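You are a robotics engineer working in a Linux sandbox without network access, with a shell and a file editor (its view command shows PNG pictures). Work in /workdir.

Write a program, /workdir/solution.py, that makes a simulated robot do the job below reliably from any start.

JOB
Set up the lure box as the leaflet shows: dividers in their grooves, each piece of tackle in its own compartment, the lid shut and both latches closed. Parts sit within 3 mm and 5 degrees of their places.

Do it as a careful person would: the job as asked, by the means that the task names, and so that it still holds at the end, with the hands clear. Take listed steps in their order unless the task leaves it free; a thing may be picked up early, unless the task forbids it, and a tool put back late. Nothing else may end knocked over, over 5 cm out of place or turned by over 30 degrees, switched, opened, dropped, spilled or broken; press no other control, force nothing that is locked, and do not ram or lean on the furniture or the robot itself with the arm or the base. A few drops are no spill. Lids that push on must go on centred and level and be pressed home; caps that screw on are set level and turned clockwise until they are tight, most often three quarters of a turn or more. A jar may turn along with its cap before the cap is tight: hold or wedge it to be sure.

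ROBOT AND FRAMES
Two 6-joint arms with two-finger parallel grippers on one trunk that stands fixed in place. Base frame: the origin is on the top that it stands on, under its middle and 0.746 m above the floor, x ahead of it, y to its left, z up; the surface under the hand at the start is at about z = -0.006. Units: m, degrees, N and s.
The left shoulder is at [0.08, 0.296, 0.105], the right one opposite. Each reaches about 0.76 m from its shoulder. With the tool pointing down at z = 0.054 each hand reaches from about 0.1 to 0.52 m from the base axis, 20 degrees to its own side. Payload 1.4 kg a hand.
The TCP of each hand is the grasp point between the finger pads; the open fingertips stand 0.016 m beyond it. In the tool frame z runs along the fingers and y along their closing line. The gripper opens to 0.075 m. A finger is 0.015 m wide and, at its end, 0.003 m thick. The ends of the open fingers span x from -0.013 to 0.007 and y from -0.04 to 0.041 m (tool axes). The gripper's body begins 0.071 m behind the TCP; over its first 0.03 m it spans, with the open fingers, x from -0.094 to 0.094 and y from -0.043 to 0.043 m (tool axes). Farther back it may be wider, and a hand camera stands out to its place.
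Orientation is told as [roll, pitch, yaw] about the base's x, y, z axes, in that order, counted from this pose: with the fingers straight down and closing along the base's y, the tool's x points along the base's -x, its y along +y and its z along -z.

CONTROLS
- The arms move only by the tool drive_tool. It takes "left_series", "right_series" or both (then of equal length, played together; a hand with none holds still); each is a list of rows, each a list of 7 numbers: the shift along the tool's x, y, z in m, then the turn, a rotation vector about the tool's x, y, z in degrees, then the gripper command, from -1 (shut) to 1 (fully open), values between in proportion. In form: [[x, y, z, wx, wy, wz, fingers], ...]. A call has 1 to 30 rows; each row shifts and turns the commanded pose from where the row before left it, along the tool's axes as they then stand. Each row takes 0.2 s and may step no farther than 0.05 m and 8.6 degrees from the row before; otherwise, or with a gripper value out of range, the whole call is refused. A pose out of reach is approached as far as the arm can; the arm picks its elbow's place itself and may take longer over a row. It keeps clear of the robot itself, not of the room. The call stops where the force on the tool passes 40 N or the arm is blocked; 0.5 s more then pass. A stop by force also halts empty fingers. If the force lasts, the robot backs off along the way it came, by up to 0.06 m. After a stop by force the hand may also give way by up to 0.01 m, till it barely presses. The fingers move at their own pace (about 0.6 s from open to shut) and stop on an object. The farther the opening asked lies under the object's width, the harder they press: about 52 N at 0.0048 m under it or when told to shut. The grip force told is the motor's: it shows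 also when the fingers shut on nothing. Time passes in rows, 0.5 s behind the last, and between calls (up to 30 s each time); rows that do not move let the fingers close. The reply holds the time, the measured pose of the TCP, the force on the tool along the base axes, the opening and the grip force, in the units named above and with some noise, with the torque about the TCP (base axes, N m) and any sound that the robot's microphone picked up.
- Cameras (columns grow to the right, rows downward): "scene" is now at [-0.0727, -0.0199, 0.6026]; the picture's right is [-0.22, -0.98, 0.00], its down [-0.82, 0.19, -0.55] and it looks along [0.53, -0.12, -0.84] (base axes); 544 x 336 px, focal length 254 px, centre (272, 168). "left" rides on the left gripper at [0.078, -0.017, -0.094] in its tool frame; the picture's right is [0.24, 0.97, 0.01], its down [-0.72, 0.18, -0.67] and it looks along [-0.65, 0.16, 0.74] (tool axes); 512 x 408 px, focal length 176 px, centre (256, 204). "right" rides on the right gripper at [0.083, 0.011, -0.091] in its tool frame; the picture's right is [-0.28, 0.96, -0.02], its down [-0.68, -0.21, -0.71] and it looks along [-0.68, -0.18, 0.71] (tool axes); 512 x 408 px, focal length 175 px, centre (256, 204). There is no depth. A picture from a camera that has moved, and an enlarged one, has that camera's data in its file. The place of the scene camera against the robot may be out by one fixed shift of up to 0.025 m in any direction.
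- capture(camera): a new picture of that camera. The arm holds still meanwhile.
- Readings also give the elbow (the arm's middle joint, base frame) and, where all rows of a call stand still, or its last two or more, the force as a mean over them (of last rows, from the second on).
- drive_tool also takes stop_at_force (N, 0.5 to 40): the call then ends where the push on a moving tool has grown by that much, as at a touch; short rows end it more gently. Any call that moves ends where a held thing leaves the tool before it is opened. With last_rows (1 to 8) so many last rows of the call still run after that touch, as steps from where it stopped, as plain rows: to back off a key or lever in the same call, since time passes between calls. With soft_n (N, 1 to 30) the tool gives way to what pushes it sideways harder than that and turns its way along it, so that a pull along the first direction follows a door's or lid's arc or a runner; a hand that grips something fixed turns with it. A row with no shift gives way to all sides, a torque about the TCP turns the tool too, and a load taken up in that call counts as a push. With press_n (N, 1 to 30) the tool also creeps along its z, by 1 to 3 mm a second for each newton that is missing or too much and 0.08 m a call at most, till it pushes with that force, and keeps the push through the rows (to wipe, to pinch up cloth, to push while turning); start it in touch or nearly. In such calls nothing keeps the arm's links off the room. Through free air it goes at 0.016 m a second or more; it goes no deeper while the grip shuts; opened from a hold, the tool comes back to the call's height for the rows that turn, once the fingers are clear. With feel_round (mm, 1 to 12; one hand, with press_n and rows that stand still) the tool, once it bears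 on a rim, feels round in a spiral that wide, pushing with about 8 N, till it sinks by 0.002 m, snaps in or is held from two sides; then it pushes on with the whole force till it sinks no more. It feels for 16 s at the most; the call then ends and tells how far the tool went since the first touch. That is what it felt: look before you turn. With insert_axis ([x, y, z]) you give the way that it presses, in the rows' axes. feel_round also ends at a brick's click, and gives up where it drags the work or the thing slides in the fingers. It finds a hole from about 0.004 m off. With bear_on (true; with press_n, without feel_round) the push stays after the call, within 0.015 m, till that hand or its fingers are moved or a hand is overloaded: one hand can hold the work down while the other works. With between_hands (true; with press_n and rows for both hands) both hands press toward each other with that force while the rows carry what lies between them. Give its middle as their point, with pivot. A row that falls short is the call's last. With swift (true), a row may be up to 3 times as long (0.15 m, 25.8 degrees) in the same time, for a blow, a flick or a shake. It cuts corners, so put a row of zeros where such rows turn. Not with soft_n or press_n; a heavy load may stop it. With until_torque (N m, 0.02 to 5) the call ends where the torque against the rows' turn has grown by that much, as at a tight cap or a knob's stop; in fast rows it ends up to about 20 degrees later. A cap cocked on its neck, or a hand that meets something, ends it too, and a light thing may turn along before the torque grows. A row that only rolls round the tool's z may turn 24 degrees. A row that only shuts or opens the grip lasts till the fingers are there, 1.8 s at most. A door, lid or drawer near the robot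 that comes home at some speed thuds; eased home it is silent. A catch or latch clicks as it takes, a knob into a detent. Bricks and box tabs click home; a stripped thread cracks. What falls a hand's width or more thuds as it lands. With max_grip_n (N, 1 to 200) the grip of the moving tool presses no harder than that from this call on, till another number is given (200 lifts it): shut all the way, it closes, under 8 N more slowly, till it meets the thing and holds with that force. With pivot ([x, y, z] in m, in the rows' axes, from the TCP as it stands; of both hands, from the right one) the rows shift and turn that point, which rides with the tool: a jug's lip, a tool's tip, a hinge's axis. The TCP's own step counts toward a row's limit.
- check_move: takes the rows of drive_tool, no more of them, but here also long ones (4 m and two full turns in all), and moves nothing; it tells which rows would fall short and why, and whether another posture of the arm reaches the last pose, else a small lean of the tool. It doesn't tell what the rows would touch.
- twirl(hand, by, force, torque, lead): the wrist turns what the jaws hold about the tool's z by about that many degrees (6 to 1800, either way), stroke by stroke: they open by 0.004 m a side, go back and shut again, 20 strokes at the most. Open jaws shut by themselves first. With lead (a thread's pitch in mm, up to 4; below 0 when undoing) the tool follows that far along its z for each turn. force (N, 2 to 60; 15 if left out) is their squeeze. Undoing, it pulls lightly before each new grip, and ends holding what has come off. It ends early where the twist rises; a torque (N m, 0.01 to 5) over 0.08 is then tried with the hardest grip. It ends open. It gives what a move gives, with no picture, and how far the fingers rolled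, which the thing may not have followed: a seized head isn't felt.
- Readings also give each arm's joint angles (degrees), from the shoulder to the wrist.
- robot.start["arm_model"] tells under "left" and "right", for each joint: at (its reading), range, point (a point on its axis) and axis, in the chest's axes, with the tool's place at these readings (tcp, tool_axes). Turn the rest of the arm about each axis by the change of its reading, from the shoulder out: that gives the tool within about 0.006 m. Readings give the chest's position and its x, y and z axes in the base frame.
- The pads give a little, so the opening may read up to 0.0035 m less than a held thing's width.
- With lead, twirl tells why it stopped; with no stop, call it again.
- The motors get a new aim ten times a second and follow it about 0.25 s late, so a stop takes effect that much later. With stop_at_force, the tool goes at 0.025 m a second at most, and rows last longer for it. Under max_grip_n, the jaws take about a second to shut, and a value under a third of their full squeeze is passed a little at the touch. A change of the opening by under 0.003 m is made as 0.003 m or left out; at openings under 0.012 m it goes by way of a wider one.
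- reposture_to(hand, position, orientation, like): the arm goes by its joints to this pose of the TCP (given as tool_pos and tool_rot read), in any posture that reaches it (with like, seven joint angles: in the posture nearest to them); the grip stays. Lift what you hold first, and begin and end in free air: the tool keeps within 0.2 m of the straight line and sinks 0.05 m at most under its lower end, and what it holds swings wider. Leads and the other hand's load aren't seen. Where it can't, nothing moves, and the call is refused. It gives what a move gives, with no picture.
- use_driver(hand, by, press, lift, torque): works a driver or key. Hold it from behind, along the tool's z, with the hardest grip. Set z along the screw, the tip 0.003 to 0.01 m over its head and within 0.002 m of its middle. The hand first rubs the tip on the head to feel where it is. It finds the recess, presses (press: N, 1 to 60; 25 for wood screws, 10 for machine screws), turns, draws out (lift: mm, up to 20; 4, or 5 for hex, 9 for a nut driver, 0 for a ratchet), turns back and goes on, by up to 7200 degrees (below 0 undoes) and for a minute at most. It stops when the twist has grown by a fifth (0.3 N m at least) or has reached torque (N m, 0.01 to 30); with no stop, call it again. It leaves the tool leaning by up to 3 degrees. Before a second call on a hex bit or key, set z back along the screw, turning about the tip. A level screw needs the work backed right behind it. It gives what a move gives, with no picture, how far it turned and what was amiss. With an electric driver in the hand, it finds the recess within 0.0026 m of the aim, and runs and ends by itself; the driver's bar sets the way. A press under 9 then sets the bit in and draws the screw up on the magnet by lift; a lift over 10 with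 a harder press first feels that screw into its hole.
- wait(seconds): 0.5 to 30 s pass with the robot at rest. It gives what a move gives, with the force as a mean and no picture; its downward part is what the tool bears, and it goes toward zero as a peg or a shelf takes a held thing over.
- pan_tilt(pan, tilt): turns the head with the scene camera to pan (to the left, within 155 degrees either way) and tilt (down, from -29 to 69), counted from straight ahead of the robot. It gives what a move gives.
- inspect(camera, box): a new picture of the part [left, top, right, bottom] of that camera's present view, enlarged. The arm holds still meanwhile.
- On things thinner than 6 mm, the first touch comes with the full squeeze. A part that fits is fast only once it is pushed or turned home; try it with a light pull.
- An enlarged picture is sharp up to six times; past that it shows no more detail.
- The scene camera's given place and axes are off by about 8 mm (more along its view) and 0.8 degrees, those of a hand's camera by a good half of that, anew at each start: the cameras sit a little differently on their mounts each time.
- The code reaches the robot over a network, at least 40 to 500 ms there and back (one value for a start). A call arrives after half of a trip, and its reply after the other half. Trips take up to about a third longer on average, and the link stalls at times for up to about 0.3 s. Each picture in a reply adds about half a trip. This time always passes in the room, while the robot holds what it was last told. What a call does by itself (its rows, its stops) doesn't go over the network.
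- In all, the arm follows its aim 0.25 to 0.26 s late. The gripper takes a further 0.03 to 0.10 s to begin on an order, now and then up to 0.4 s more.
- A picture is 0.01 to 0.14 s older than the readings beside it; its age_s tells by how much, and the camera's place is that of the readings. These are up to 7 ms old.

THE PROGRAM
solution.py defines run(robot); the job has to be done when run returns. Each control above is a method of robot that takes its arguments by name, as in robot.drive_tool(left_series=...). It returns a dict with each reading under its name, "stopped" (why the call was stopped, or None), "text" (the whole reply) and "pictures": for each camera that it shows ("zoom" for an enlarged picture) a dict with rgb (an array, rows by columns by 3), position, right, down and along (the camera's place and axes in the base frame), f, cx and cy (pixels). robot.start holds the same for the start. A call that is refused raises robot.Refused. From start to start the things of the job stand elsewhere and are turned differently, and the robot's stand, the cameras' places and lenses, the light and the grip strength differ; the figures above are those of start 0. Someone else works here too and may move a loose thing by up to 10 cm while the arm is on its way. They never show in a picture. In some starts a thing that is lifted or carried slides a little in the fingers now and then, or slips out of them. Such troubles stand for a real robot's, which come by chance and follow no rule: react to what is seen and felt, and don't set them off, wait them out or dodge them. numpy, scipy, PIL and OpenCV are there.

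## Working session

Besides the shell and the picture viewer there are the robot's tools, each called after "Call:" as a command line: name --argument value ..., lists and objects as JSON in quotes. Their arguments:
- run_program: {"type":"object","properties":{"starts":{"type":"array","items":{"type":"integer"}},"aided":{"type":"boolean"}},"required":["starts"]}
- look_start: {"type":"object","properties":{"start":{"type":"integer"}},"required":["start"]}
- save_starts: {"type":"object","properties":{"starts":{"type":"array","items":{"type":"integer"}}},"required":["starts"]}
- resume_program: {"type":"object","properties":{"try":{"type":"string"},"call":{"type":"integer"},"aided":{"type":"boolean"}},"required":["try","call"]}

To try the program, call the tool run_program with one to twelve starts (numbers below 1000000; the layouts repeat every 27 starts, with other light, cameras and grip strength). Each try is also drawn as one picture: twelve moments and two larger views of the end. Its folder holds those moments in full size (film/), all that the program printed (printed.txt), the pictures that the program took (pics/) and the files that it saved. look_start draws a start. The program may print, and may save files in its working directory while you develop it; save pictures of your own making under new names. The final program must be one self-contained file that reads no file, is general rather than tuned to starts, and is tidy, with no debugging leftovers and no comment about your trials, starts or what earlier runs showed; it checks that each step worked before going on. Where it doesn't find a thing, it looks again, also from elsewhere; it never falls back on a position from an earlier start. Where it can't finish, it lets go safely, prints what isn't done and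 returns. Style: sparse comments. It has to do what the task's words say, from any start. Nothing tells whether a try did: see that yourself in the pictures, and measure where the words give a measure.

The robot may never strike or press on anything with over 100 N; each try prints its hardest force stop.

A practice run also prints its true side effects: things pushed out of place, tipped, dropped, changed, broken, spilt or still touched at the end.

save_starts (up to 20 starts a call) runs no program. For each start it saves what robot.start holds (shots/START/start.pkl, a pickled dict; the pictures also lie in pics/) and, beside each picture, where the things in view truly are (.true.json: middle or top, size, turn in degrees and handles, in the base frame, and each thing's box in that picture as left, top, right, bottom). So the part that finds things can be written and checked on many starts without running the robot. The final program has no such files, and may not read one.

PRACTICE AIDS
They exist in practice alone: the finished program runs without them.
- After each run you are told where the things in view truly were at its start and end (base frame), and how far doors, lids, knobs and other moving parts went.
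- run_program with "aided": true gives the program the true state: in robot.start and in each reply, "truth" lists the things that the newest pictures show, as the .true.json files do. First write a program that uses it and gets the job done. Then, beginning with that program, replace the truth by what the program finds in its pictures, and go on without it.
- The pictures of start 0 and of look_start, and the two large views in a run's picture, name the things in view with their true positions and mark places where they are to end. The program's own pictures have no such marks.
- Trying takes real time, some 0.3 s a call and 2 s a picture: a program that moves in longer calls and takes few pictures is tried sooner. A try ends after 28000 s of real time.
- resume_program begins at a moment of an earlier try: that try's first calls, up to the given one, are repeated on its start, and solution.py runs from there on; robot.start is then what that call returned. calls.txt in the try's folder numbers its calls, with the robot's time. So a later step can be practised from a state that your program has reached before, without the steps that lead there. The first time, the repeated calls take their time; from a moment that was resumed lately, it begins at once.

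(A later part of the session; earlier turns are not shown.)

```bash
cd /workdir; ls dev; wc -l dev/p*.py; cat dev/f1.py; nproc; free -g
```

```text
armcal2.pkl
b1.py
b2.py
b3.py
b4.py
bt.py
c1.pkl
c1.py
c2.py
c3.py
c4.pkl
c4.py
c4b.py
c5.pkl
c5.py
c6.py
c7.py
c8.py
c9.py
cx.pkl
d1.py
dbg.py
e1.py
e2.py
e3.py
e4.py
e5.py
e6.py
ed.py
f1.py
f2.py
fake.py
final.sh
fr.py
fr2.py
fr3.py
fr4.py
fr5.py
fr6.py
g1.py
g2.py
g3.py
g4.py
g5.py
g6.py
g7.py
g8.py
g9.py
h1.py
h2.py
h3.py
h4.py
h5.py
j1.py
j2.py
j3.py
k1.py
layouts.pkl
layouts.py
lib.py
logwrap.py
m1.py
m2.py
m3.py
m4.py
m5.py
m6.py
m7.py
m8.py
mk.sh
mont.py
old_p2.py
old_p2b.py
old_p7.py
p0_core.py
p1_body.py
p2_see.py
p3_lines.py
p4_rig.py
p5_find.py
p5_match.py
p6_scene.py
p7_plan.py
p8_job.py
p9_run.py
probe2.py
r10.py
r11.py
r12.py
r2.py
r3.py
r4.py
r5.py
r6.py
r7.py
r8.py
r9.py
rd.py
rp.py
s1.py
s2.py
s3.py
s4.py
scenecal.pkl
sh.sh
snap.py
st.py
truth.py
v.py
   171 dev/p0_core.py
    92 dev/p1_body.py
    99 dev/p2_see.py
   152 dev/p3_lines.py
   411 dev/p4_rig.py
   204 dev/p5_find.py
    84 dev/p5_match.py
   321 dev/p6_scene.py
   233 dev/p7_plan.py
   627 dev/p8_job.py
    22 dev/p9_run.py
    38 dev/probe2.py
  2454 total
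"""the survey's finder, present code on the logged overviews"""
from snap import *
def one(run):
    L=load(run); R=Replay(run); job=Job(R); rig=job.rig; sc=job.scene
    k=next(i for i in range(len(R.L)-5) if all(e[1]=='inspect' and e[2]['camera']=='scene' for e in R.L[i:i+5]))
    while R.i<k-2: rig.call(R.L[R.i+1][1])
    view=rig.wide('scene'); T=sc.find_box([view],[.25,0,0],.9)
    if T is None: return run+' NO BOX'
    job.known.reset_box(T); v=rig.view('scene',rig.call('inspect')['pictures']['zoom'],view.white); q=job.known.learn_box(v,box_bands,.02,.3)
    try: ov=rig.close_up(view,ring(0.5,0)+sc.B[:3,3],9)
    except Replay.End: return run+' tiles'
    ov.T=job.known.camera(ov); view.T=job.known.camera(view); truth=sum((e[3].get('truth') or [] for e in R.L[k-1:R.i+1]),[])
    if not truth: return run+' no truth'
    views=[view]
    try: views+=[rig.turn_head(0,0),rig.turn_head(0,0)]
    except Replay.End: pass
    out=[run,'%.2f'%q,'' if sc.find_furniture(views) else 'NOLEAF']; Bt=true_box(truth)
    for t in sorted(sc.tackle,key=lambda t:t.mark not in('pink','orange')):
        nm=''.join(w[0] for w in t.name.split())
        if sc.find_tackle(t,[ov],sc.B[:3,3],.8):
            e=min(norm((t.T[:2,3]-sc.B[:2,3])-(x['centre'][:2]-Bt[:2,3])) for x in truth+[dict(name=t.name,centre=[9,9])] if x['name'].endswith(t.name.split()[-1]))
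            out.append('%s:%d%s'%(nm,e*1e3,'!!!'*(e>.02)))
        else: out.append(nm+':--')
    return ' '.join(out)
if __name__=='__main__':
    from multiprocessing import Pool
    runs={d.split('start')[-1]:d.split('/')[-1] for a in sys.argv[1:] for d in sorted(glob.glob('/workdir/runs/%s*'%a))}
    with Pool(2,maxtasksperchild=1) as P:
        for o in P.imap(one,runs.values()): print(o,flush=True)
2
               total        used        free      shared  buff/cache   available
Mem:               3           0           3           0           0           3
Swap:              0           0           0
```

```bash
cd /workdir/dev; sed -i "s/'!!!'\*(e>.02)/'!!!'*bool(e>.02)/" f1.py; (OMP_NUM_THREADS=1 timeout 550 python3 f1.py '02[3-9]' 03 > /tmp/f1.txt 2>&1 &) ; cat p8_job.py | head -330
```

```text
# ---------------------------------------------------------------- the job

class Job:
    def __init__(self, robot):
        self.rig = Rig(robot)
        self.scene, self.known, self.arms = Scene(self.rig), self.rig.known, self.rig.arms
        self.overview, self.homes, self.fitted = None, {}, {}
        self.held, self.hold, self.origin, self.offset = None, None, None, pose()

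    # moving about

    def go(self, arm, goal):
        """Moves through free air to a tool pose or to joint angles."""
        q = goal if np.ndim(goal) == 1 else arm.solve(goal, -1)
        load = moved(inv(grasp(self.held, pose(), self.hold)), self.held.balls) if self.held and self.hold.arm is arm else None
        for _ in range(6):
            way = None if q is None else self.scene.space(arm, max(arm.width, arm.opening), load).route(arm.q, q)
            if way is None:
                break
            stopped = arm.follow(way[1:], 0.04 if load is None else 0.03, rest=3)
            log('go', arm.side, q.round(), len(way), stopped)
            if not stopped:
                return
            if stopped != BARRED:
                raise Trouble('the %s arm was stopped: %s' % (arm.side, stopped))
        if way is None and q is not None and q is not arm.parked:
            arm.shunned.append(q)
        raise Trouble('there is no free way for the %s arm' % arm.side)

    def raise_arms(self):
        for arm in self.arms.values():
            T, turn = arm.T, rz(arm.q[0])
            lifts = [arm.solve(pose(T[:3, 3] + 0.05 * UP, turn @ ry(-a) @ turn.T @ T[:3, :3])) for a in (0, 10, 20, 30)]
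            arm.follow([q for q in lifts if q is not None][:1] + [np.r_[arm.q[0], -15, 70, 70, 0, 0], arm.parked])
        return True

    def park(self, but=None):
        for arm in self.arms.values():
            if arm is not but and np.abs(arm.q - arm.parked).max() > 5:
                self.go(arm, arm.parked)

    def use(self, arm):
        self.park(but=arm)
        if not arm.calibrated:
            self.calibrate(arm)

    # looking about

    def face(self, point, turn=0.0, tilt=58.0):
        return self.rig.turn_head(deg(np.arctan2(point[1], point[0] + 0.16)) + turn, tilt)

    def box_outline(self, scale=1.1):
        return corners(block(self.scene.B, -scale * BOX * [1, 1, 0], scale * BOX))

    def find_box(self):
        """Looks for the box with the head; once it is known, near where it was. Returns the view of it."""
        scene, views, first = self.scene, [], self.overview is None
        before = scene.B
        self.park()
        for turn in (0, -40, 40, -80, 80) if first else (0, -25, 25):
            views.append(self.rig.turn_head(turn - 15, 52) if first else self.face(before[:3, 3], turn))
            rough = scene.find_box(views, [0.25, 0, 0], 0.9) if first else scene.find_box(views, before[:3, 3], 0.2)
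            if rough is None:
                continue
            view = self.face(rough[:3, 3])
            again = scene.find_box([view], rough[:3, 3], 0.35 if first else 0.2)
            T = rough if again is None else again
            self.known.reset_box(T if first or T[:3, 0] @ before[:3, 0] > 0 else T @ pose(R=rz(180)))
            near = self.rig.close_up(view, self.box_outline(1.2))
            if not first:
                self.sight_lid(near)
            if self.known.learn_box(near, scene.bands, 0.02, 0.3) > 0.3:
                view.T = self.known.camera(view)
                return view
            self.known.reset_box(before)
        raise Trouble('the lure box is not to be seen')

    def survey(self):
        scene, views = self.scene, [self.find_box()]
        self.overview = self.rig.close_up(views[0], ring(0.5, 0) + scene.B[:3, 3], 9)
        views += [self.face(scene.B[:3, 3], 45, 55), self.face(scene.B[:3, 3], 0, 35)]
        if not scene.find_furniture(views):
            scene.find_furniture(views + [self.face(scene.B[:3, 3], -35, 40)])
        self.face(scene.B[:3, 3])
        self.calibrate(self.arms['right'])
        self.overview.T = self.known.camera(self.overview)
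        self.locate(scene.tackle + ['rack'], [self.overview])
        return True

    def viewpoints(self, arm, points, count, share=0.85):
        """Joint settings from which the hand's camera sees these points."""
        rng, space, mount = np.random.default_rng(0), self.scene.space(arm, OPEN), self.known.hand_camera(arm.side)
        view, middle, found = View(self.rig.lenses[arm.side], arm.T @ mount), points.mean(0), []
        for part in arm.parts()[:6]:
            view.hide(part)
        screens = [lid_block(self.scene.B, self.scene.lid)] * (self.scene.lid > 0) + FRAME
        for far in np.maximum(np.linspace(0.14, 0.5, 15000), 0.27):
            eye = middle + rng.uniform([-far, -far, far / 2], [far, far, far / 2 + 0.16])
            R = rot(rng.normal(size=3) * [0.45, 0.45, 0]) @ rz(rng.uniform(0, 360)) @ DOWN
            view.T = pose(eye, R @ mount[:3, :3])
            if R[2, 2] < -0.55 and view.shows(view.project(points), 5).mean() >= share:
                q = arm.solve(view.T @ inv(mount), 5)
                if q is not None and not behind(middle[None], eye, screens)[0] and space.clearance(q) > 0.035:
                    found.append(q)
            if len(found) >= (count if far < 0.28 else count / 3):
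                break
        return found

    def calibrate(self, arm):
        """Looks at the box from many sides, which tells the errors of the arm's joints and of its camera."""
        options, done = self.viewpoints(arm, self.box_outline(), 60), []
        for _ in range(min(14, len(options))):
            spread = [min([norm((q - d) * [1, 1.5, 1.5, 1, 1, 0.4]) for d in done] or [-norm(q - arm.q)]) for q in options]
            q = options.pop(int(np.argmax(spread)))
            try:
                self.go(arm, q)
            except Trouble:
                continue
            view = self.rig.close_up(self.rig.wide(arm.side), self.box_outline(1.1 if done else 1.35))
            quality = self.known.learn_box(view, self.scene.bands, (0.025, 0.015, 0.012, 0.008)[min(len(done), 3)])
            log('cal', quality)
            if quality > 0.4:
                done.append(q)
            if len(done) == 8:
                break
        if len(done) < 4:
            if arm.side == 'left':
                self.rig.able.remove(arm)
            raise Trouble('the %s hand gets no good view of the box' % arm.side)
        arm.calibrated = True

    def look_over(self):
        """A fine view of the table with the arms out of the way; the last such view while something is held."""
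        if not self.held:
            self.park()
            self.overview = self.rig.close_up(self.face(self.scene.B[:3, 3]), ring(0.5, 0) + self.scene.B[:3, 3], 4)
            self.scene.refresh(self.overview)
        return self.overview

    def look_around(self, centre):
        """Views of the table from the head, then from a hand for what the head has not seen, beginning near centre."""
        yield self.rig.close_up(self.face(centre), ring(0.17, 0) + centre, 2)
        self.park()
        P = lattice(np.arange(-0.05, 0.8, 0.04), np.arange(-0.8, 0.45, 0.04), [self.scene.z + 0.015])
        P = P[self.scene.open_to(P, 0.015) & (norm(P - ARM_BASE['right'], axis=1) < 0.8)]
        for turn in (-45, 40, 0):
            view = self.rig.close_up(self.face(self.scene.B[:3, 3], turn, 60), P, 4)
            yield view
            P = P[~view.shows(view.project(P[:, None] + ring(0.03, 0, 6))).all(1)] if turn else P
        for _ in range(8):
            unseen = (norm(P[:, None] - P, axis=2) < 0.1).sum(1)
            target = P[np.argmax(np.minimum(unseen, 12) * np.exp(-norm(P - centre, axis=1) / 0.25))] if len(P) else centre
            for arm in self.rig.able:
                options = self.viewpoints(arm, ring(0.1, 0) + target, 12)
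                if options:
                    self.use(arm)
                    self.go(arm, min(options, key=lambda q: norm((arm.tool(q) @ self.known.mount[arm.side])[:2, 3] - target[:2])))
                    view = self.rig.close_up(self.rig.wide(arm.side), ring(0.25, 0) + target, 4)
                    yield view
                    P = P[~view.shows(view.project(P[:, None] + ring(0.02, 0, 6))).all(1)]
                    break
            P = P[norm(P - target, axis=1) > 0.05]

    def locate(self, things, views=()):
        """Finds pieces of tackle, or the 'rack', anywhere on the table; first those that might pass for others."""
        scene, missing = self.scene, sorted(things, key=lambda t: getattr(t, 'mark', None) not in ('pink', 'orange'))
        last = scene.rack if missing == ['rack'] else missing[0].T
        for view in itertools.chain(views, self.look_around((scene.B if last is None else last)[:3, 3])):
            missing = [t for t in missing if not (scene.find_rack([view], scene.B[:3, 3], 0.65) if t == 'rack' else
                                                  scene.find_tackle(t, [view], scene.B[:3, 3], 0.8))]
            if not missing:
                break
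        self.face(scene.B[:3, 3])
        return not missing

    def sight_box(self, view, hidden=()):
        """Follows the box, which slides easily."""
        seen, known, bands = view.without(hidden), self.known, self.scene.bands
        known.loosen_box(0.001, 0.4)
        bumped = copy.deepcopy(known)
        bumped.loosen_box(0.006, 2.5)
        before = self.scene.B  #D
        far = bumped.learn_box(seen, bands, 0.015)
        near = known.learn_box(seen, bands, 0.004, max(0.4, far - 0.04))
        if far > 0.4 and near <= max(0.4, far - 0.04):
            known.x, known.cov = bumped.x, bumped.cov
        log('box', view.camera, near, far, local(before, self.scene.B))
        view.T = seen.T
        return max(near, far) > 0.4

    def sight_lid(self, view):
        """Tells a shut lid from an open one by the edges that fit better."""
        opened, shut = (self.known.learn_box(view, bands, 0.015, np.inf) for bands in (box_bands, shut_box_bands))
        log('lid', opened, shut)
        self.scene.lid = 0.0 if shut > opened else LID_OPEN

    # taking and placing

    def take(self, thing, hold):
        """Closes the fingers on the thing, unless a closer look shows it in its place. Returns whether they did."""
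        scene, arm, boxed = self.scene, hold.arm, thing.seat is not None
        self.use(arm)
        arm.opening = opening = min(OPEN, thing.width + (0.007 if boxed else thing.slack))
        self.go(arm, shifted(grasp(thing, scene.where(thing), hold), hold.out))
        before = scene.where(thing)
        self.sight(thing, arm)
        if thing.done:
            return False
        T = scene.where(thing)
        again = rated(thing, T, hold, grip_space(scene, thing, arm, boxed), boxed)
        log('take', thing.name, hold.merit, arm.side, hold[2:5], again and again.merit, 'moved', local(before, T), check(self, thing, T))
        if again is None or again.merit < min(hold.merit - 2, 6) or apart(before, T) > 0.015:
            raise Trouble('the %s is not where it was' % thing.name)
        G = grasp(thing, T, hold)
        stopped = arm.glide(shifted(G, 0.85 * hold.out), G, step=0.008)
        miss = np.inf if stopped or apart(arm.T, G) > 0.009 else arm.settle(G, 0.001, 3)
        if miss < 0.005:
            arm.set_fingers(0, thing.squeeze)
        log('gripped', stopped, miss, arm.width * 1000, self.rig.reply[arm.side + '_wrist_force'])
        if not arm.has(thing):
            arm.set_fingers(opening)
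            arm.glide(shifted(G, hold.out))
            raise Trouble('the fingers did not get hold of the %s' % thing.name)
        self.offset = offset_in(arm.T, G)
        return True

    def sight(self, thing, arm):
        """Measures a thing below the hand."""
        scene, T, wide = self.scene, self.scene.where(thing), self.rig.wide(arm.side)
        if thing.slot is not None:
            scene.refresh(wide)
            if not scene.sight_rack([wide]):
                self.locate(['rack'], [wide])
                raise Trouble('the dividers are not where they were')
            return
        if isinstance(thing, Handle):
            if not self.sight_box(wide):
                self.find_box()
            return
        if thing.seat is not None:
            self.sight_box(wide)
            if not self.sight_seat(thing, wide):
                self.recover(thing, T)
                raise Trouble('the %s is not where it was' % thing.name)
            return
        scene.refresh(wide, but=thing)
        near = self.rig.close_up(wide, moved(T, thing.balls + [0, 0, 0, 0.02]))
        seen, quality = scene.fit_on_table(thing, [near], T)
        veiled = behind(T[None, :3, 3], near.T[:3, 3], [lid_block(scene.B, scene.lid)])[0]
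        log('sight', quality, veiled)
        if quality > (0.2 if veiled else 0.35) and (thing.alike or veiled):
            thing.T = seen
        elif not (scene.find_tackle(thing, [near], T[:3, 3], 0.04) or scene.find_tackle(thing, [wide], T[:3, 3], 0.15)):
            self.locate([thing])
            raise Trouble('the %s is not where it was' % thing.name)

    def lift(self, thing, hold):
        G = grasp(thing, self.scene.where(thing), hold)
        self.held, self.hold, self.origin = thing, hold, self.scene.where(thing)
        thing.T = thing.seat = thing.slot = None
        hold.arm.glide(shifted(G, hold.out))
        self.keep(thing, hold.arm)

    def keep(self, thing, arm):
        """Makes sure that the thing is still in the hand."""
        if not arm.has(thing):
            log('LOST', thing.name, arm.width, self.rig.reply['text'][-300:])
            self.held = None
            self.recover(thing, pose(arm.T[:3, 3] * [1, 1, 0] + self.scene.z * UP))
            raise Trouble('the %s slipped from the fingers' % thing.name)

    def recover(self, thing, T):
        thing.T, thing.seat = T, None
        if isinstance(thing, Divider) or not self.locate([thing]):
            thing.T = None

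    def bring(self, thing, hold, T):
        """Carries the held thing to just above the pose T."""
        try:
            self.go(hold.arm, shifted(grasp(thing, T, hold), hold.out))
        finally:
            self.keep(thing, hold.arm)

    def sight_held(self, thing, hold):
        """Measures the box, and how the thing above it sits in the fingers. Returns whether the box was there."""
        arm, G = hold.arm, grasp(thing, pose(), hold)
        before = arm.T @ self.offset @ inv(G)
        near, load = moved(before, thing.balls + [0, 0, 0, 0.015]), [thing.solid(before)]
        wide = self.rig.wide(arm.side)
        if not self.sight_box(wide, load):
            self.find_box()
            return False
        views = [self.rig.close_up(wide, near), self.rig.close_up(self.rig.wide('scene'), np.vstack([near[:, :3], self.box_outline()]), 2)]
        if not self.sight_box(views[1], load):
            views.pop()
        if isinstance(thing, Divider):
            sigma = [0.0006, 0.004, 0.002, 0.03, 0.012, 0.01]
        else:
            sigma = [0.002, 0.002, 0.0015] + ([0, 0, 0] if thing.alike else [0, 0.05, 0.05])
        T, quality = self.scene.outline(thing, views, before, sigma)
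        log('held', quality, local(before, T), check(self, thing, T))
        if quality > 0.25:
            self.offset = inv(arm.T) @ T @ G
        return True

    def sight_seat(self, thing, wide, within=0.0017):
        """Measures a thing in the box."""
        scene = self.scene
        near = self.rig.close_up(wide, moved(scene.where(thing), thing.balls + [0, 0, 0, 0.015]))
        if isinstance(thing, Divider):
            sigma = [0.001, 0.0005, 0.002, 0.01, 0.01, 0.02]
        else:
            sigma = [0.003, 0.004, 0, 0, 0, 0.08 * (not thing.alike)]
        T, quality = scene.outline(thing, [near], scene.where(thing), sigma)
        log('seat', thing.name, quality, local(scene.B @ thing.place, T), check(self, thing, T))
        if quality > 0.25:
            thing.seat = inv(scene.B) @ T
            miss = gap(thing.place, thing.seat)
            thing.done = norm(miss[:2]) < within and miss[2] < within + 0.0008 and norm(miss[3:]) < rad(3)
        return quality > 0.25

    def let_go(self, thing, hold):
        arm, self.held = hold.arm, None
        arm.set_fingers(thing.width + 0.007)
        arm.glide(shifted(arm.T, 0.8 * hold.out), rest=2)

    def tool_for(self, thing, hold, T):
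        """The tool's pose that has the held thing at T."""
```

```bash
cd /workdir/dev; cat p8_job.py | tail -n +331; cat p9_run.py
```

```text
        return grasp(thing, T, hold) @ inv(self.offset)

    def set_down(self, thing, hold, T):
        self.bring(thing, hold, T)
        hold.arm.glide(shifted(self.tool_for(thing, hold, T), -0.0005 * UP), step=0.005)
        self.let_go(thing, hold)
        thing.T = T

    def lower(self, arm, P):
        """Comes down to just above the pose P. Returns whether nothing was in the way."""
        arm.settle(shifted(P, 0.044 * UP), 0.0006, 6)
        log('hover', gap(P, arm.T)[:3] @ self.scene.B[:3, :3] * 1000)
        for height, step in ((0.031, 0.004), (0.014, 0.006), (0.003, 0.004)):
            goal = shifted(P, height * UP)
            stopped = arm.glide(goal, step=step)
            log('down', height, stopped, gap(goal, arm.T)[:3] @ self.scene.B[:3, :3] * 1000, self.rig.reply[arm.side + '_wrist_force'])
            if not stopped and 0.003 < gap(goal, arm.T)[2] < 0.006:
                arm.settle(goal, 0.002, 1)
            if stopped or gap(goal, arm.T)[2] > 0.0035:
                return False
        return True

    def leave(self, thing, hold, P):
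        """Sets the thing on the box's floor at the tool pose P, lets go and checks how it sits."""
        arm = hold.arm
        if isinstance(thing, Divider):
            for depth in (0.006, 0.012, 0.02):
                stopped = arm.glide(shifted(P, -depth * UP), step=0.004)
                log('home', gap(P, arm.T)[:3] @ self.scene.B[:3, :3] * 1000, self.rig.reply[arm.side + '_wrist_force'])
                if stopped or gap(P, arm.T)[2] < 0.0018:
                    break
            arm.glide(P, step=0.003)
        else:
            arm.settle(shifted(P, 0.0015 * UP), 0.0007, 7)
        log('set', gap(P, arm.T)[:3] @ self.scene.B[:3, :3] * 1000)
        self.let_go(thing, hold)
        thing.seat = thing.place
        self.sight(thing, arm)

    def set_in(self, thing, hold):
        """Lowers the held thing into its place in the box."""
        scene, arm = self.scene, hold.arm
        for nudge in ([0, 0], [0, 0], [0, 0.0015], [0, -0.0015], [0.0012, 0], [-0.0012, 0], [0, 0.003], [0, -0.003]):
            if norm(gap(arm.T, shifted(grasp(thing, scene.B @ thing.place, hold), hold.out))[:3]) > 0.012:
                self.bring(thing, hold, scene.B @ thing.place)
            if self.sight_held(thing, hold):
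                P = self.tool_for(thing, hold, scene.B @ pose([*nudge, 0]) @ thing.place)
                if self.lower(arm, P) and arm.has(thing):
                    return self.leave(thing, hold, P)
                arm.glide(shifted(P, hold.out), rest=2)
                self.keep(thing, arm)
        raise Trouble('the %s does not go into its place' % thing.name)

    def move_on(self, thing, legs, stop):
        """Takes the thing to its place in the box, or to a stop on the table."""
        _, first, last = legs[0]
        if self.held is not thing:
            if not self.take(thing, first):
                return
            if stop is None and thing in self.scene.tackle and thing.seat is not None and apart(thing.seat, thing.place) < 0.012:
                P = self.tool_for(thing, first, self.scene.B @ thing.place)
                first.arm.glide(shifted(P, 0.004 * UP), step=0.004)
                return self.leave(thing, first, P)
            self.lift(thing, first)
        if stop is None:
            self.set_in(thing, last)
        else:
            self.set_down(thing, last, stop)

    def ends(self, thing):
        """The holds on a thing where it is, and those at its place."""
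        scene = self.scene
        firsts = [self.hold] if self.held is thing else holds(scene, thing, scene.where(thing), thing.seat is not None)
        return firsts, holds(scene, thing, scene.B @ thing.place, True)

    def slide(self, body, goals, worth, spared=None):
        """Slides the box or the rack over the table, first clearing its way. Returns whether a slide was to be had."""
        scene, view = self.scene, self.look_over()
        movable = [t for t in scene.tackle if t is not spared and t.T is not None and top(holds(scene, t, t.T, False)) > 3]
        plan = best_slide(scene, body, goals, worth, view, movable)
        if plan is None:
            log('NO SLIDE', body)
            return False
        log('SLIDE', body, plan.merit, local(scene.pose_of(body), plan.goal), plan.hold[2:5], plan.hold.merit, [t.name for t in plan.in_the_way])
        self.homes.setdefault(body, scene.pose_of(body))
        lane = [around(moved(T, OUTLINES[body])) for T in between(scene.pose_of(body), plan.goal, 4)]
        for thing in plan.in_the_way:
            _, legs, stop = stopover(scene, thing, *self.ends(thing), scene.free_spots(view, lane))
            if not legs:
                raise Trouble('the %s is in the way of the %s' % (thing.name, body))
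            self.move_on(thing, legs, stop)
        handle, hold, arm = plan.handle, plan.hold, plan.hold.arm
        self.take(handle, hold)
        grip = inv(scene.pose_of(body)) @ grasp(handle, scene.where(handle), hold)
        arm.glide(*[T @ grip for T in between(scene.pose_of(body), plan.goal, 12)[1:]], step=0.005, rest=2)
        log('slid', local(plan.goal @ grip, arm.T), self.rig.reply[arm.side + '_wrist_force'])
        T = arm.T @ inv(grip)
        T = pose([*T[:2, 3], scene.z], rz(yaw_of(T)))
        if body == 'box':
            self.known.move_box(T)
            self.known.loosen_box(0.005, 3)
        else:
            scene.rack = T
        self.let_go(handle, hold)
        self.sight(handle, arm)
        log('after', local(plan.goal, scene.pose_of(body)))
        return True

    def begin(self, stroke, styles, opening, skip):
        """Brings an arm to the start of a stroke. Returns the arm and the stroke's poses."""
        found = strokes(self.scene, stroke, styles, opening, skip)
        if not found:
            raise Trouble('no arm reaches it')
        _, arm, style = found[0]
        log('stroke', stroke.__name__, found[0].merit, arm.side, style)
        self.use(arm)
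        arm.opening = opening
        for _ in range(3):
            self.go(arm, stroke(self.scene.B, *style)[0])
            if not self.sight_box(self.rig.wide(arm.side)):
                self.find_box()
            poses = stroke(self.scene.B, *style)
            if norm(gap(arm.T, poses[0])[:3]) < 0.012:
                return arm, poses
        raise Trouble('the box does not stay put')

    # the steps

    def fit_divider(self, groove):
        scene, d = self.scene, self.fitted.get(groove)
        if d is None or d.slot is not None:
            if scene.rack is None and not self.locate(['rack']):
                raise Trouble('the dividers are not to be seen')
            place = pose([*groove, FLOOR])
            lasts = holds(scene, Divider(0), scene.B @ place, True)
            d = max(scene.racked, key=lambda d: top(pairs(d, holds(scene, d, scene.where(d), False), lasts)))
            self.fitted[groove], d.place = d, place
        return self.stow(d)

    def stow(self, thing):
        """Brings a thing one step nearer to its place. Returns whether it is there."""
        scene = self.scene
        if thing.done:
            return True
        if self.held is not thing and scene.where(thing) is None and not self.locate([thing]):
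            raise Trouble('the %s is not to be seen' % thing.name)
        firsts, lasts = self.ends(thing)
        legs, stop = pairs(thing, firsts, lasts), None
        merit = top(legs)
        log('plan', thing.name, top(firsts), top(lasts), merit)
        if merit < 5 and thing in scene.tackle and firsts and lasts:
            staged = stopover(scene, thing, firsts, lasts, scene.free_spots(self.look_over()))
            log('stopover', staged[0], staged[1] and staged[2][:3, 3])
            if staged[0] > merit + 2.5:
                merit, legs, stop = staged
        if merit < (2 if thing.slot is None else 6) and not self.held and self.make_room(thing, firsts, lasts, merit):
            return False
        if not legs:
            raise Trouble('the %s is out of reach' % thing.name)
        self.move_on(thing, legs, stop)
        return thing.done

    def make_room(self, thing, firsts, lasts, merit):
        """Slides the rack or the box so that the thing and its place come within reach."""
        scene = self.scene
        body = 'rack' if thing.slot is not None and top(firsts) < top(lasts) else 'box'
        if body == 'rack':
            def ease(there):
                return min(top(pairs(d, holds(there, d, there.where(d), False), lasts)) for d in {scene.racked[0], scene.racked[-1]})
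        else:
            upright = list(itertools.product(self.rig.able, TILTS[:3], [0]))
            boxed = thing.seat is not None
            styles = upright if boxed else styles_of(holds(scene.supposing(body, pose([9, 9, scene.z])), thing, scene.where(thing), False), 5)

            def ease(there):
                first = top(styles and holds(there, thing, there.where(thing), boxed, styles))
                return min(first, top(first > 0 and holds(there, thing, there.B @ thing.place, True, upright)))

        def worth(there):
            gained = ease(there)
            return gained if gained > max(merit, 0) + 3 else -np.inf

        turns = range(-45, 46, 15) if body == 'rack' else (-20, 0, 20)
        return self.slide(body, poses_around(scene.pose_of(body), 0.15, 0.025, turns), worth, thing)

    def put_back(self, body):
        """Slides the box or the rack back to about where it stood; the box so that its latches can be reached."""
        scene, worth = self.scene, latch_room if body == 'box' else lambda there: 10
        home = self.homes.get(body, scene.pose_of(body))

        def near(T, shift, turn):
            return norm(gap(T, home)[:2]) < shift and abs(gap(T, home)[5]) < rad(turn)

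        back = near(scene.pose_of(body), 0.04, 23)
        if back and worth(scene) > 2:
            return True
        goals = [(cost, T) for cost, T in poses_around(home, 0.028, 0.014, (-16, 0, 16)) if near(T, 0.032, 20)]
        if self.slide(body, goals, worth):
            return False
        if not back:
            raise Trouble('the way back is not free')
        return True

    def check_seats(self, things):
        """Looks at these things in the box once more, from above, and mends what has shifted."""
        scene, arm = self.scene, self.arms['right']
        self.use(arm)
        points = apply(scene.B, lattice(np.linspace(-0.13, 0.13, 6), [-0.07, 0, 0.07], [0.025]))
        self.go(arm, min(self.viewpoints(arm, points, 40, 1.0) or [arm.q],
                         key=lambda q: norm((arm.tool(q) @ self.known.mount[arm.side])[:3, 3] - scene.B[:3, 3] - 0.27 * UP)))
        wide = self.rig.wide(arm.side)
        if not self.sight_box(wide):
            self.find_box()
            return False
        for thing in things:
            thing.done = self.sight_seat(thing, wide, 0.0022) and thing.done
        for thing in things:
            self.persist(self.stow, thing)
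        return True

    def shut_lid(self):
        scene = self.scene
        arm, poses = self.begin(lid_stroke, lid_styles(), CAGE, ['lid', *LATCHES])
        arm.glide(*poses[1:], step=0.008, rest=5)
        view = self.rig.wide(arm.side)
        self.known.loosen_box(0.004, 1.5)
        self.sight_lid(view)
        if scene.lid or not self.sight_box(view):
            self.find_box()
        return scene.lid == 0

    def close_latch(self, x, presses):
        scene = self.scene
        if scene.latches[x] > 14:
            arm, poses = self.begin(latch_stroke, latch_styles(x), 0, ['lid', x])
            arm.glide(poses[1], step=0.006)
            arm.settle(poses[1], 0.001, 2)
            arm.glide(*poses[2:], step=0.004)
        else:
            arm, poses = self.begin(pinch_stroke, latch_styles(x, (21, 16, 11, 6, 2), (0, 180)), PINCH, ['lid', x])
            self.pinch(arm, *poses, next(presses))
        wide = self.rig.wide(arm.side)
        if not self.sight_box(wide):
            wide = self.find_box()
        near = self.rig.close_up(wide, [[*apply(scene.B, [x, -0.098, 0.035]), 0.04]])
        return scene.sight_latch(x, near) and scene.latches[x] < 4

    def pinch(self, arm, above, on_lid, press):
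        """Bears on the lid with one finger, so that the box stays put, and snaps the latch home with the other."""
        out = gap(on_lid, above)[:3]
        arm.glide(shifted(on_lid, 0.17 * out), step=0.005)
        arm.settle(shifted(on_lid, 0.11 * out), 0.001, 2)
        arm.press(on_lid, [0, np.sign(on_lid[:3, 1] @ self.scene.B[:3, 1]) * PINCH / 2, TIP], -press * UP)
        log('press', press, local(on_lid, arm.T), self.rig.reply[arm.side + '_wrist_force'])
        self.rig.sounds.clear()
        for opening in np.arange(PINCH - 0.008, 0.02, -0.004):
            arm.set_fingers(opening, 45)
            log('pinch', arm.width, self.rig.reply[arm.side + '_grip_force'], self.rig.reply[arm.side + '_wrist_force'])
            if any('click' in sound for sound in self.rig.sounds):
                break
        here = arm.T
        arm.press(here, UP, np.zeros(3))
        arm.glide(shifted(here, out - 0.003 * self.scene.B[:3, 1]), step=0.005)

    def persist(self, step, *arguments, tries=12):
        """Repeats a step till it reports success."""
        for _ in range(tries):
            try:
                if step(*arguments):
                    return
                trouble = Trouble('it did not come right in %d tries' % tries)
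            except Trouble as error:
                log('TROUBLE', error)
                trouble = error
        raise trouble

    def withdraw(self):
        """Returns what is still held to where it was taken from, and moves the hands clear."""
        if self.held:
            self.set_down(self.held, self.hold, self.origin)
        self.park()
        return True

    def steps(self):
        yield 'raise the arms', self.raise_arms
        yield 'find the box and the parts', self.survey
        for k, groove in enumerate(GROOVES, 1):
            yield 'fit divider %d' % k, self.fit_divider, groove
        yield 'check the dividers', self.check_seats, self.scene.dividers
        for thing in self.scene.tackle:
            yield 'stow the ' + thing.name, self.stow, thing
        yield 'put the box back', self.put_back, 'box'
        yield 'put the divider block back', self.put_back, 'rack'
        yield 'check the tackle', self.check_seats, self.scene.tackle
        yield 'shut the lid', self.shut_lid
        for side, x in zip(('left', 'right'), LATCHES):
            yield 'close the %s latch' % side, self.close_latch, x, itertools.chain((18, 25), itertools.repeat(31))


def run(robot):
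    job = Job(robot)

    def attempt(name, *step):
        log('==', name)
        try:
            job.persist(*step)
        except (Trouble, robot.Refused) as trouble:
            log('FAILED', name, trouble)
            print('Could not %s: %s.' % (name, trouble))
            return False
        return True

    JOB.append(job)  #D
    steps = job.steps()
    for name, *step in steps:
        if not attempt(name, *step) and step[0] != job.put_back:
            print('Not done: %s.' % '; '.join([name] + [later[0] for later in steps]))
            break
    attempt('move the hands clear', job.withdraw)
```

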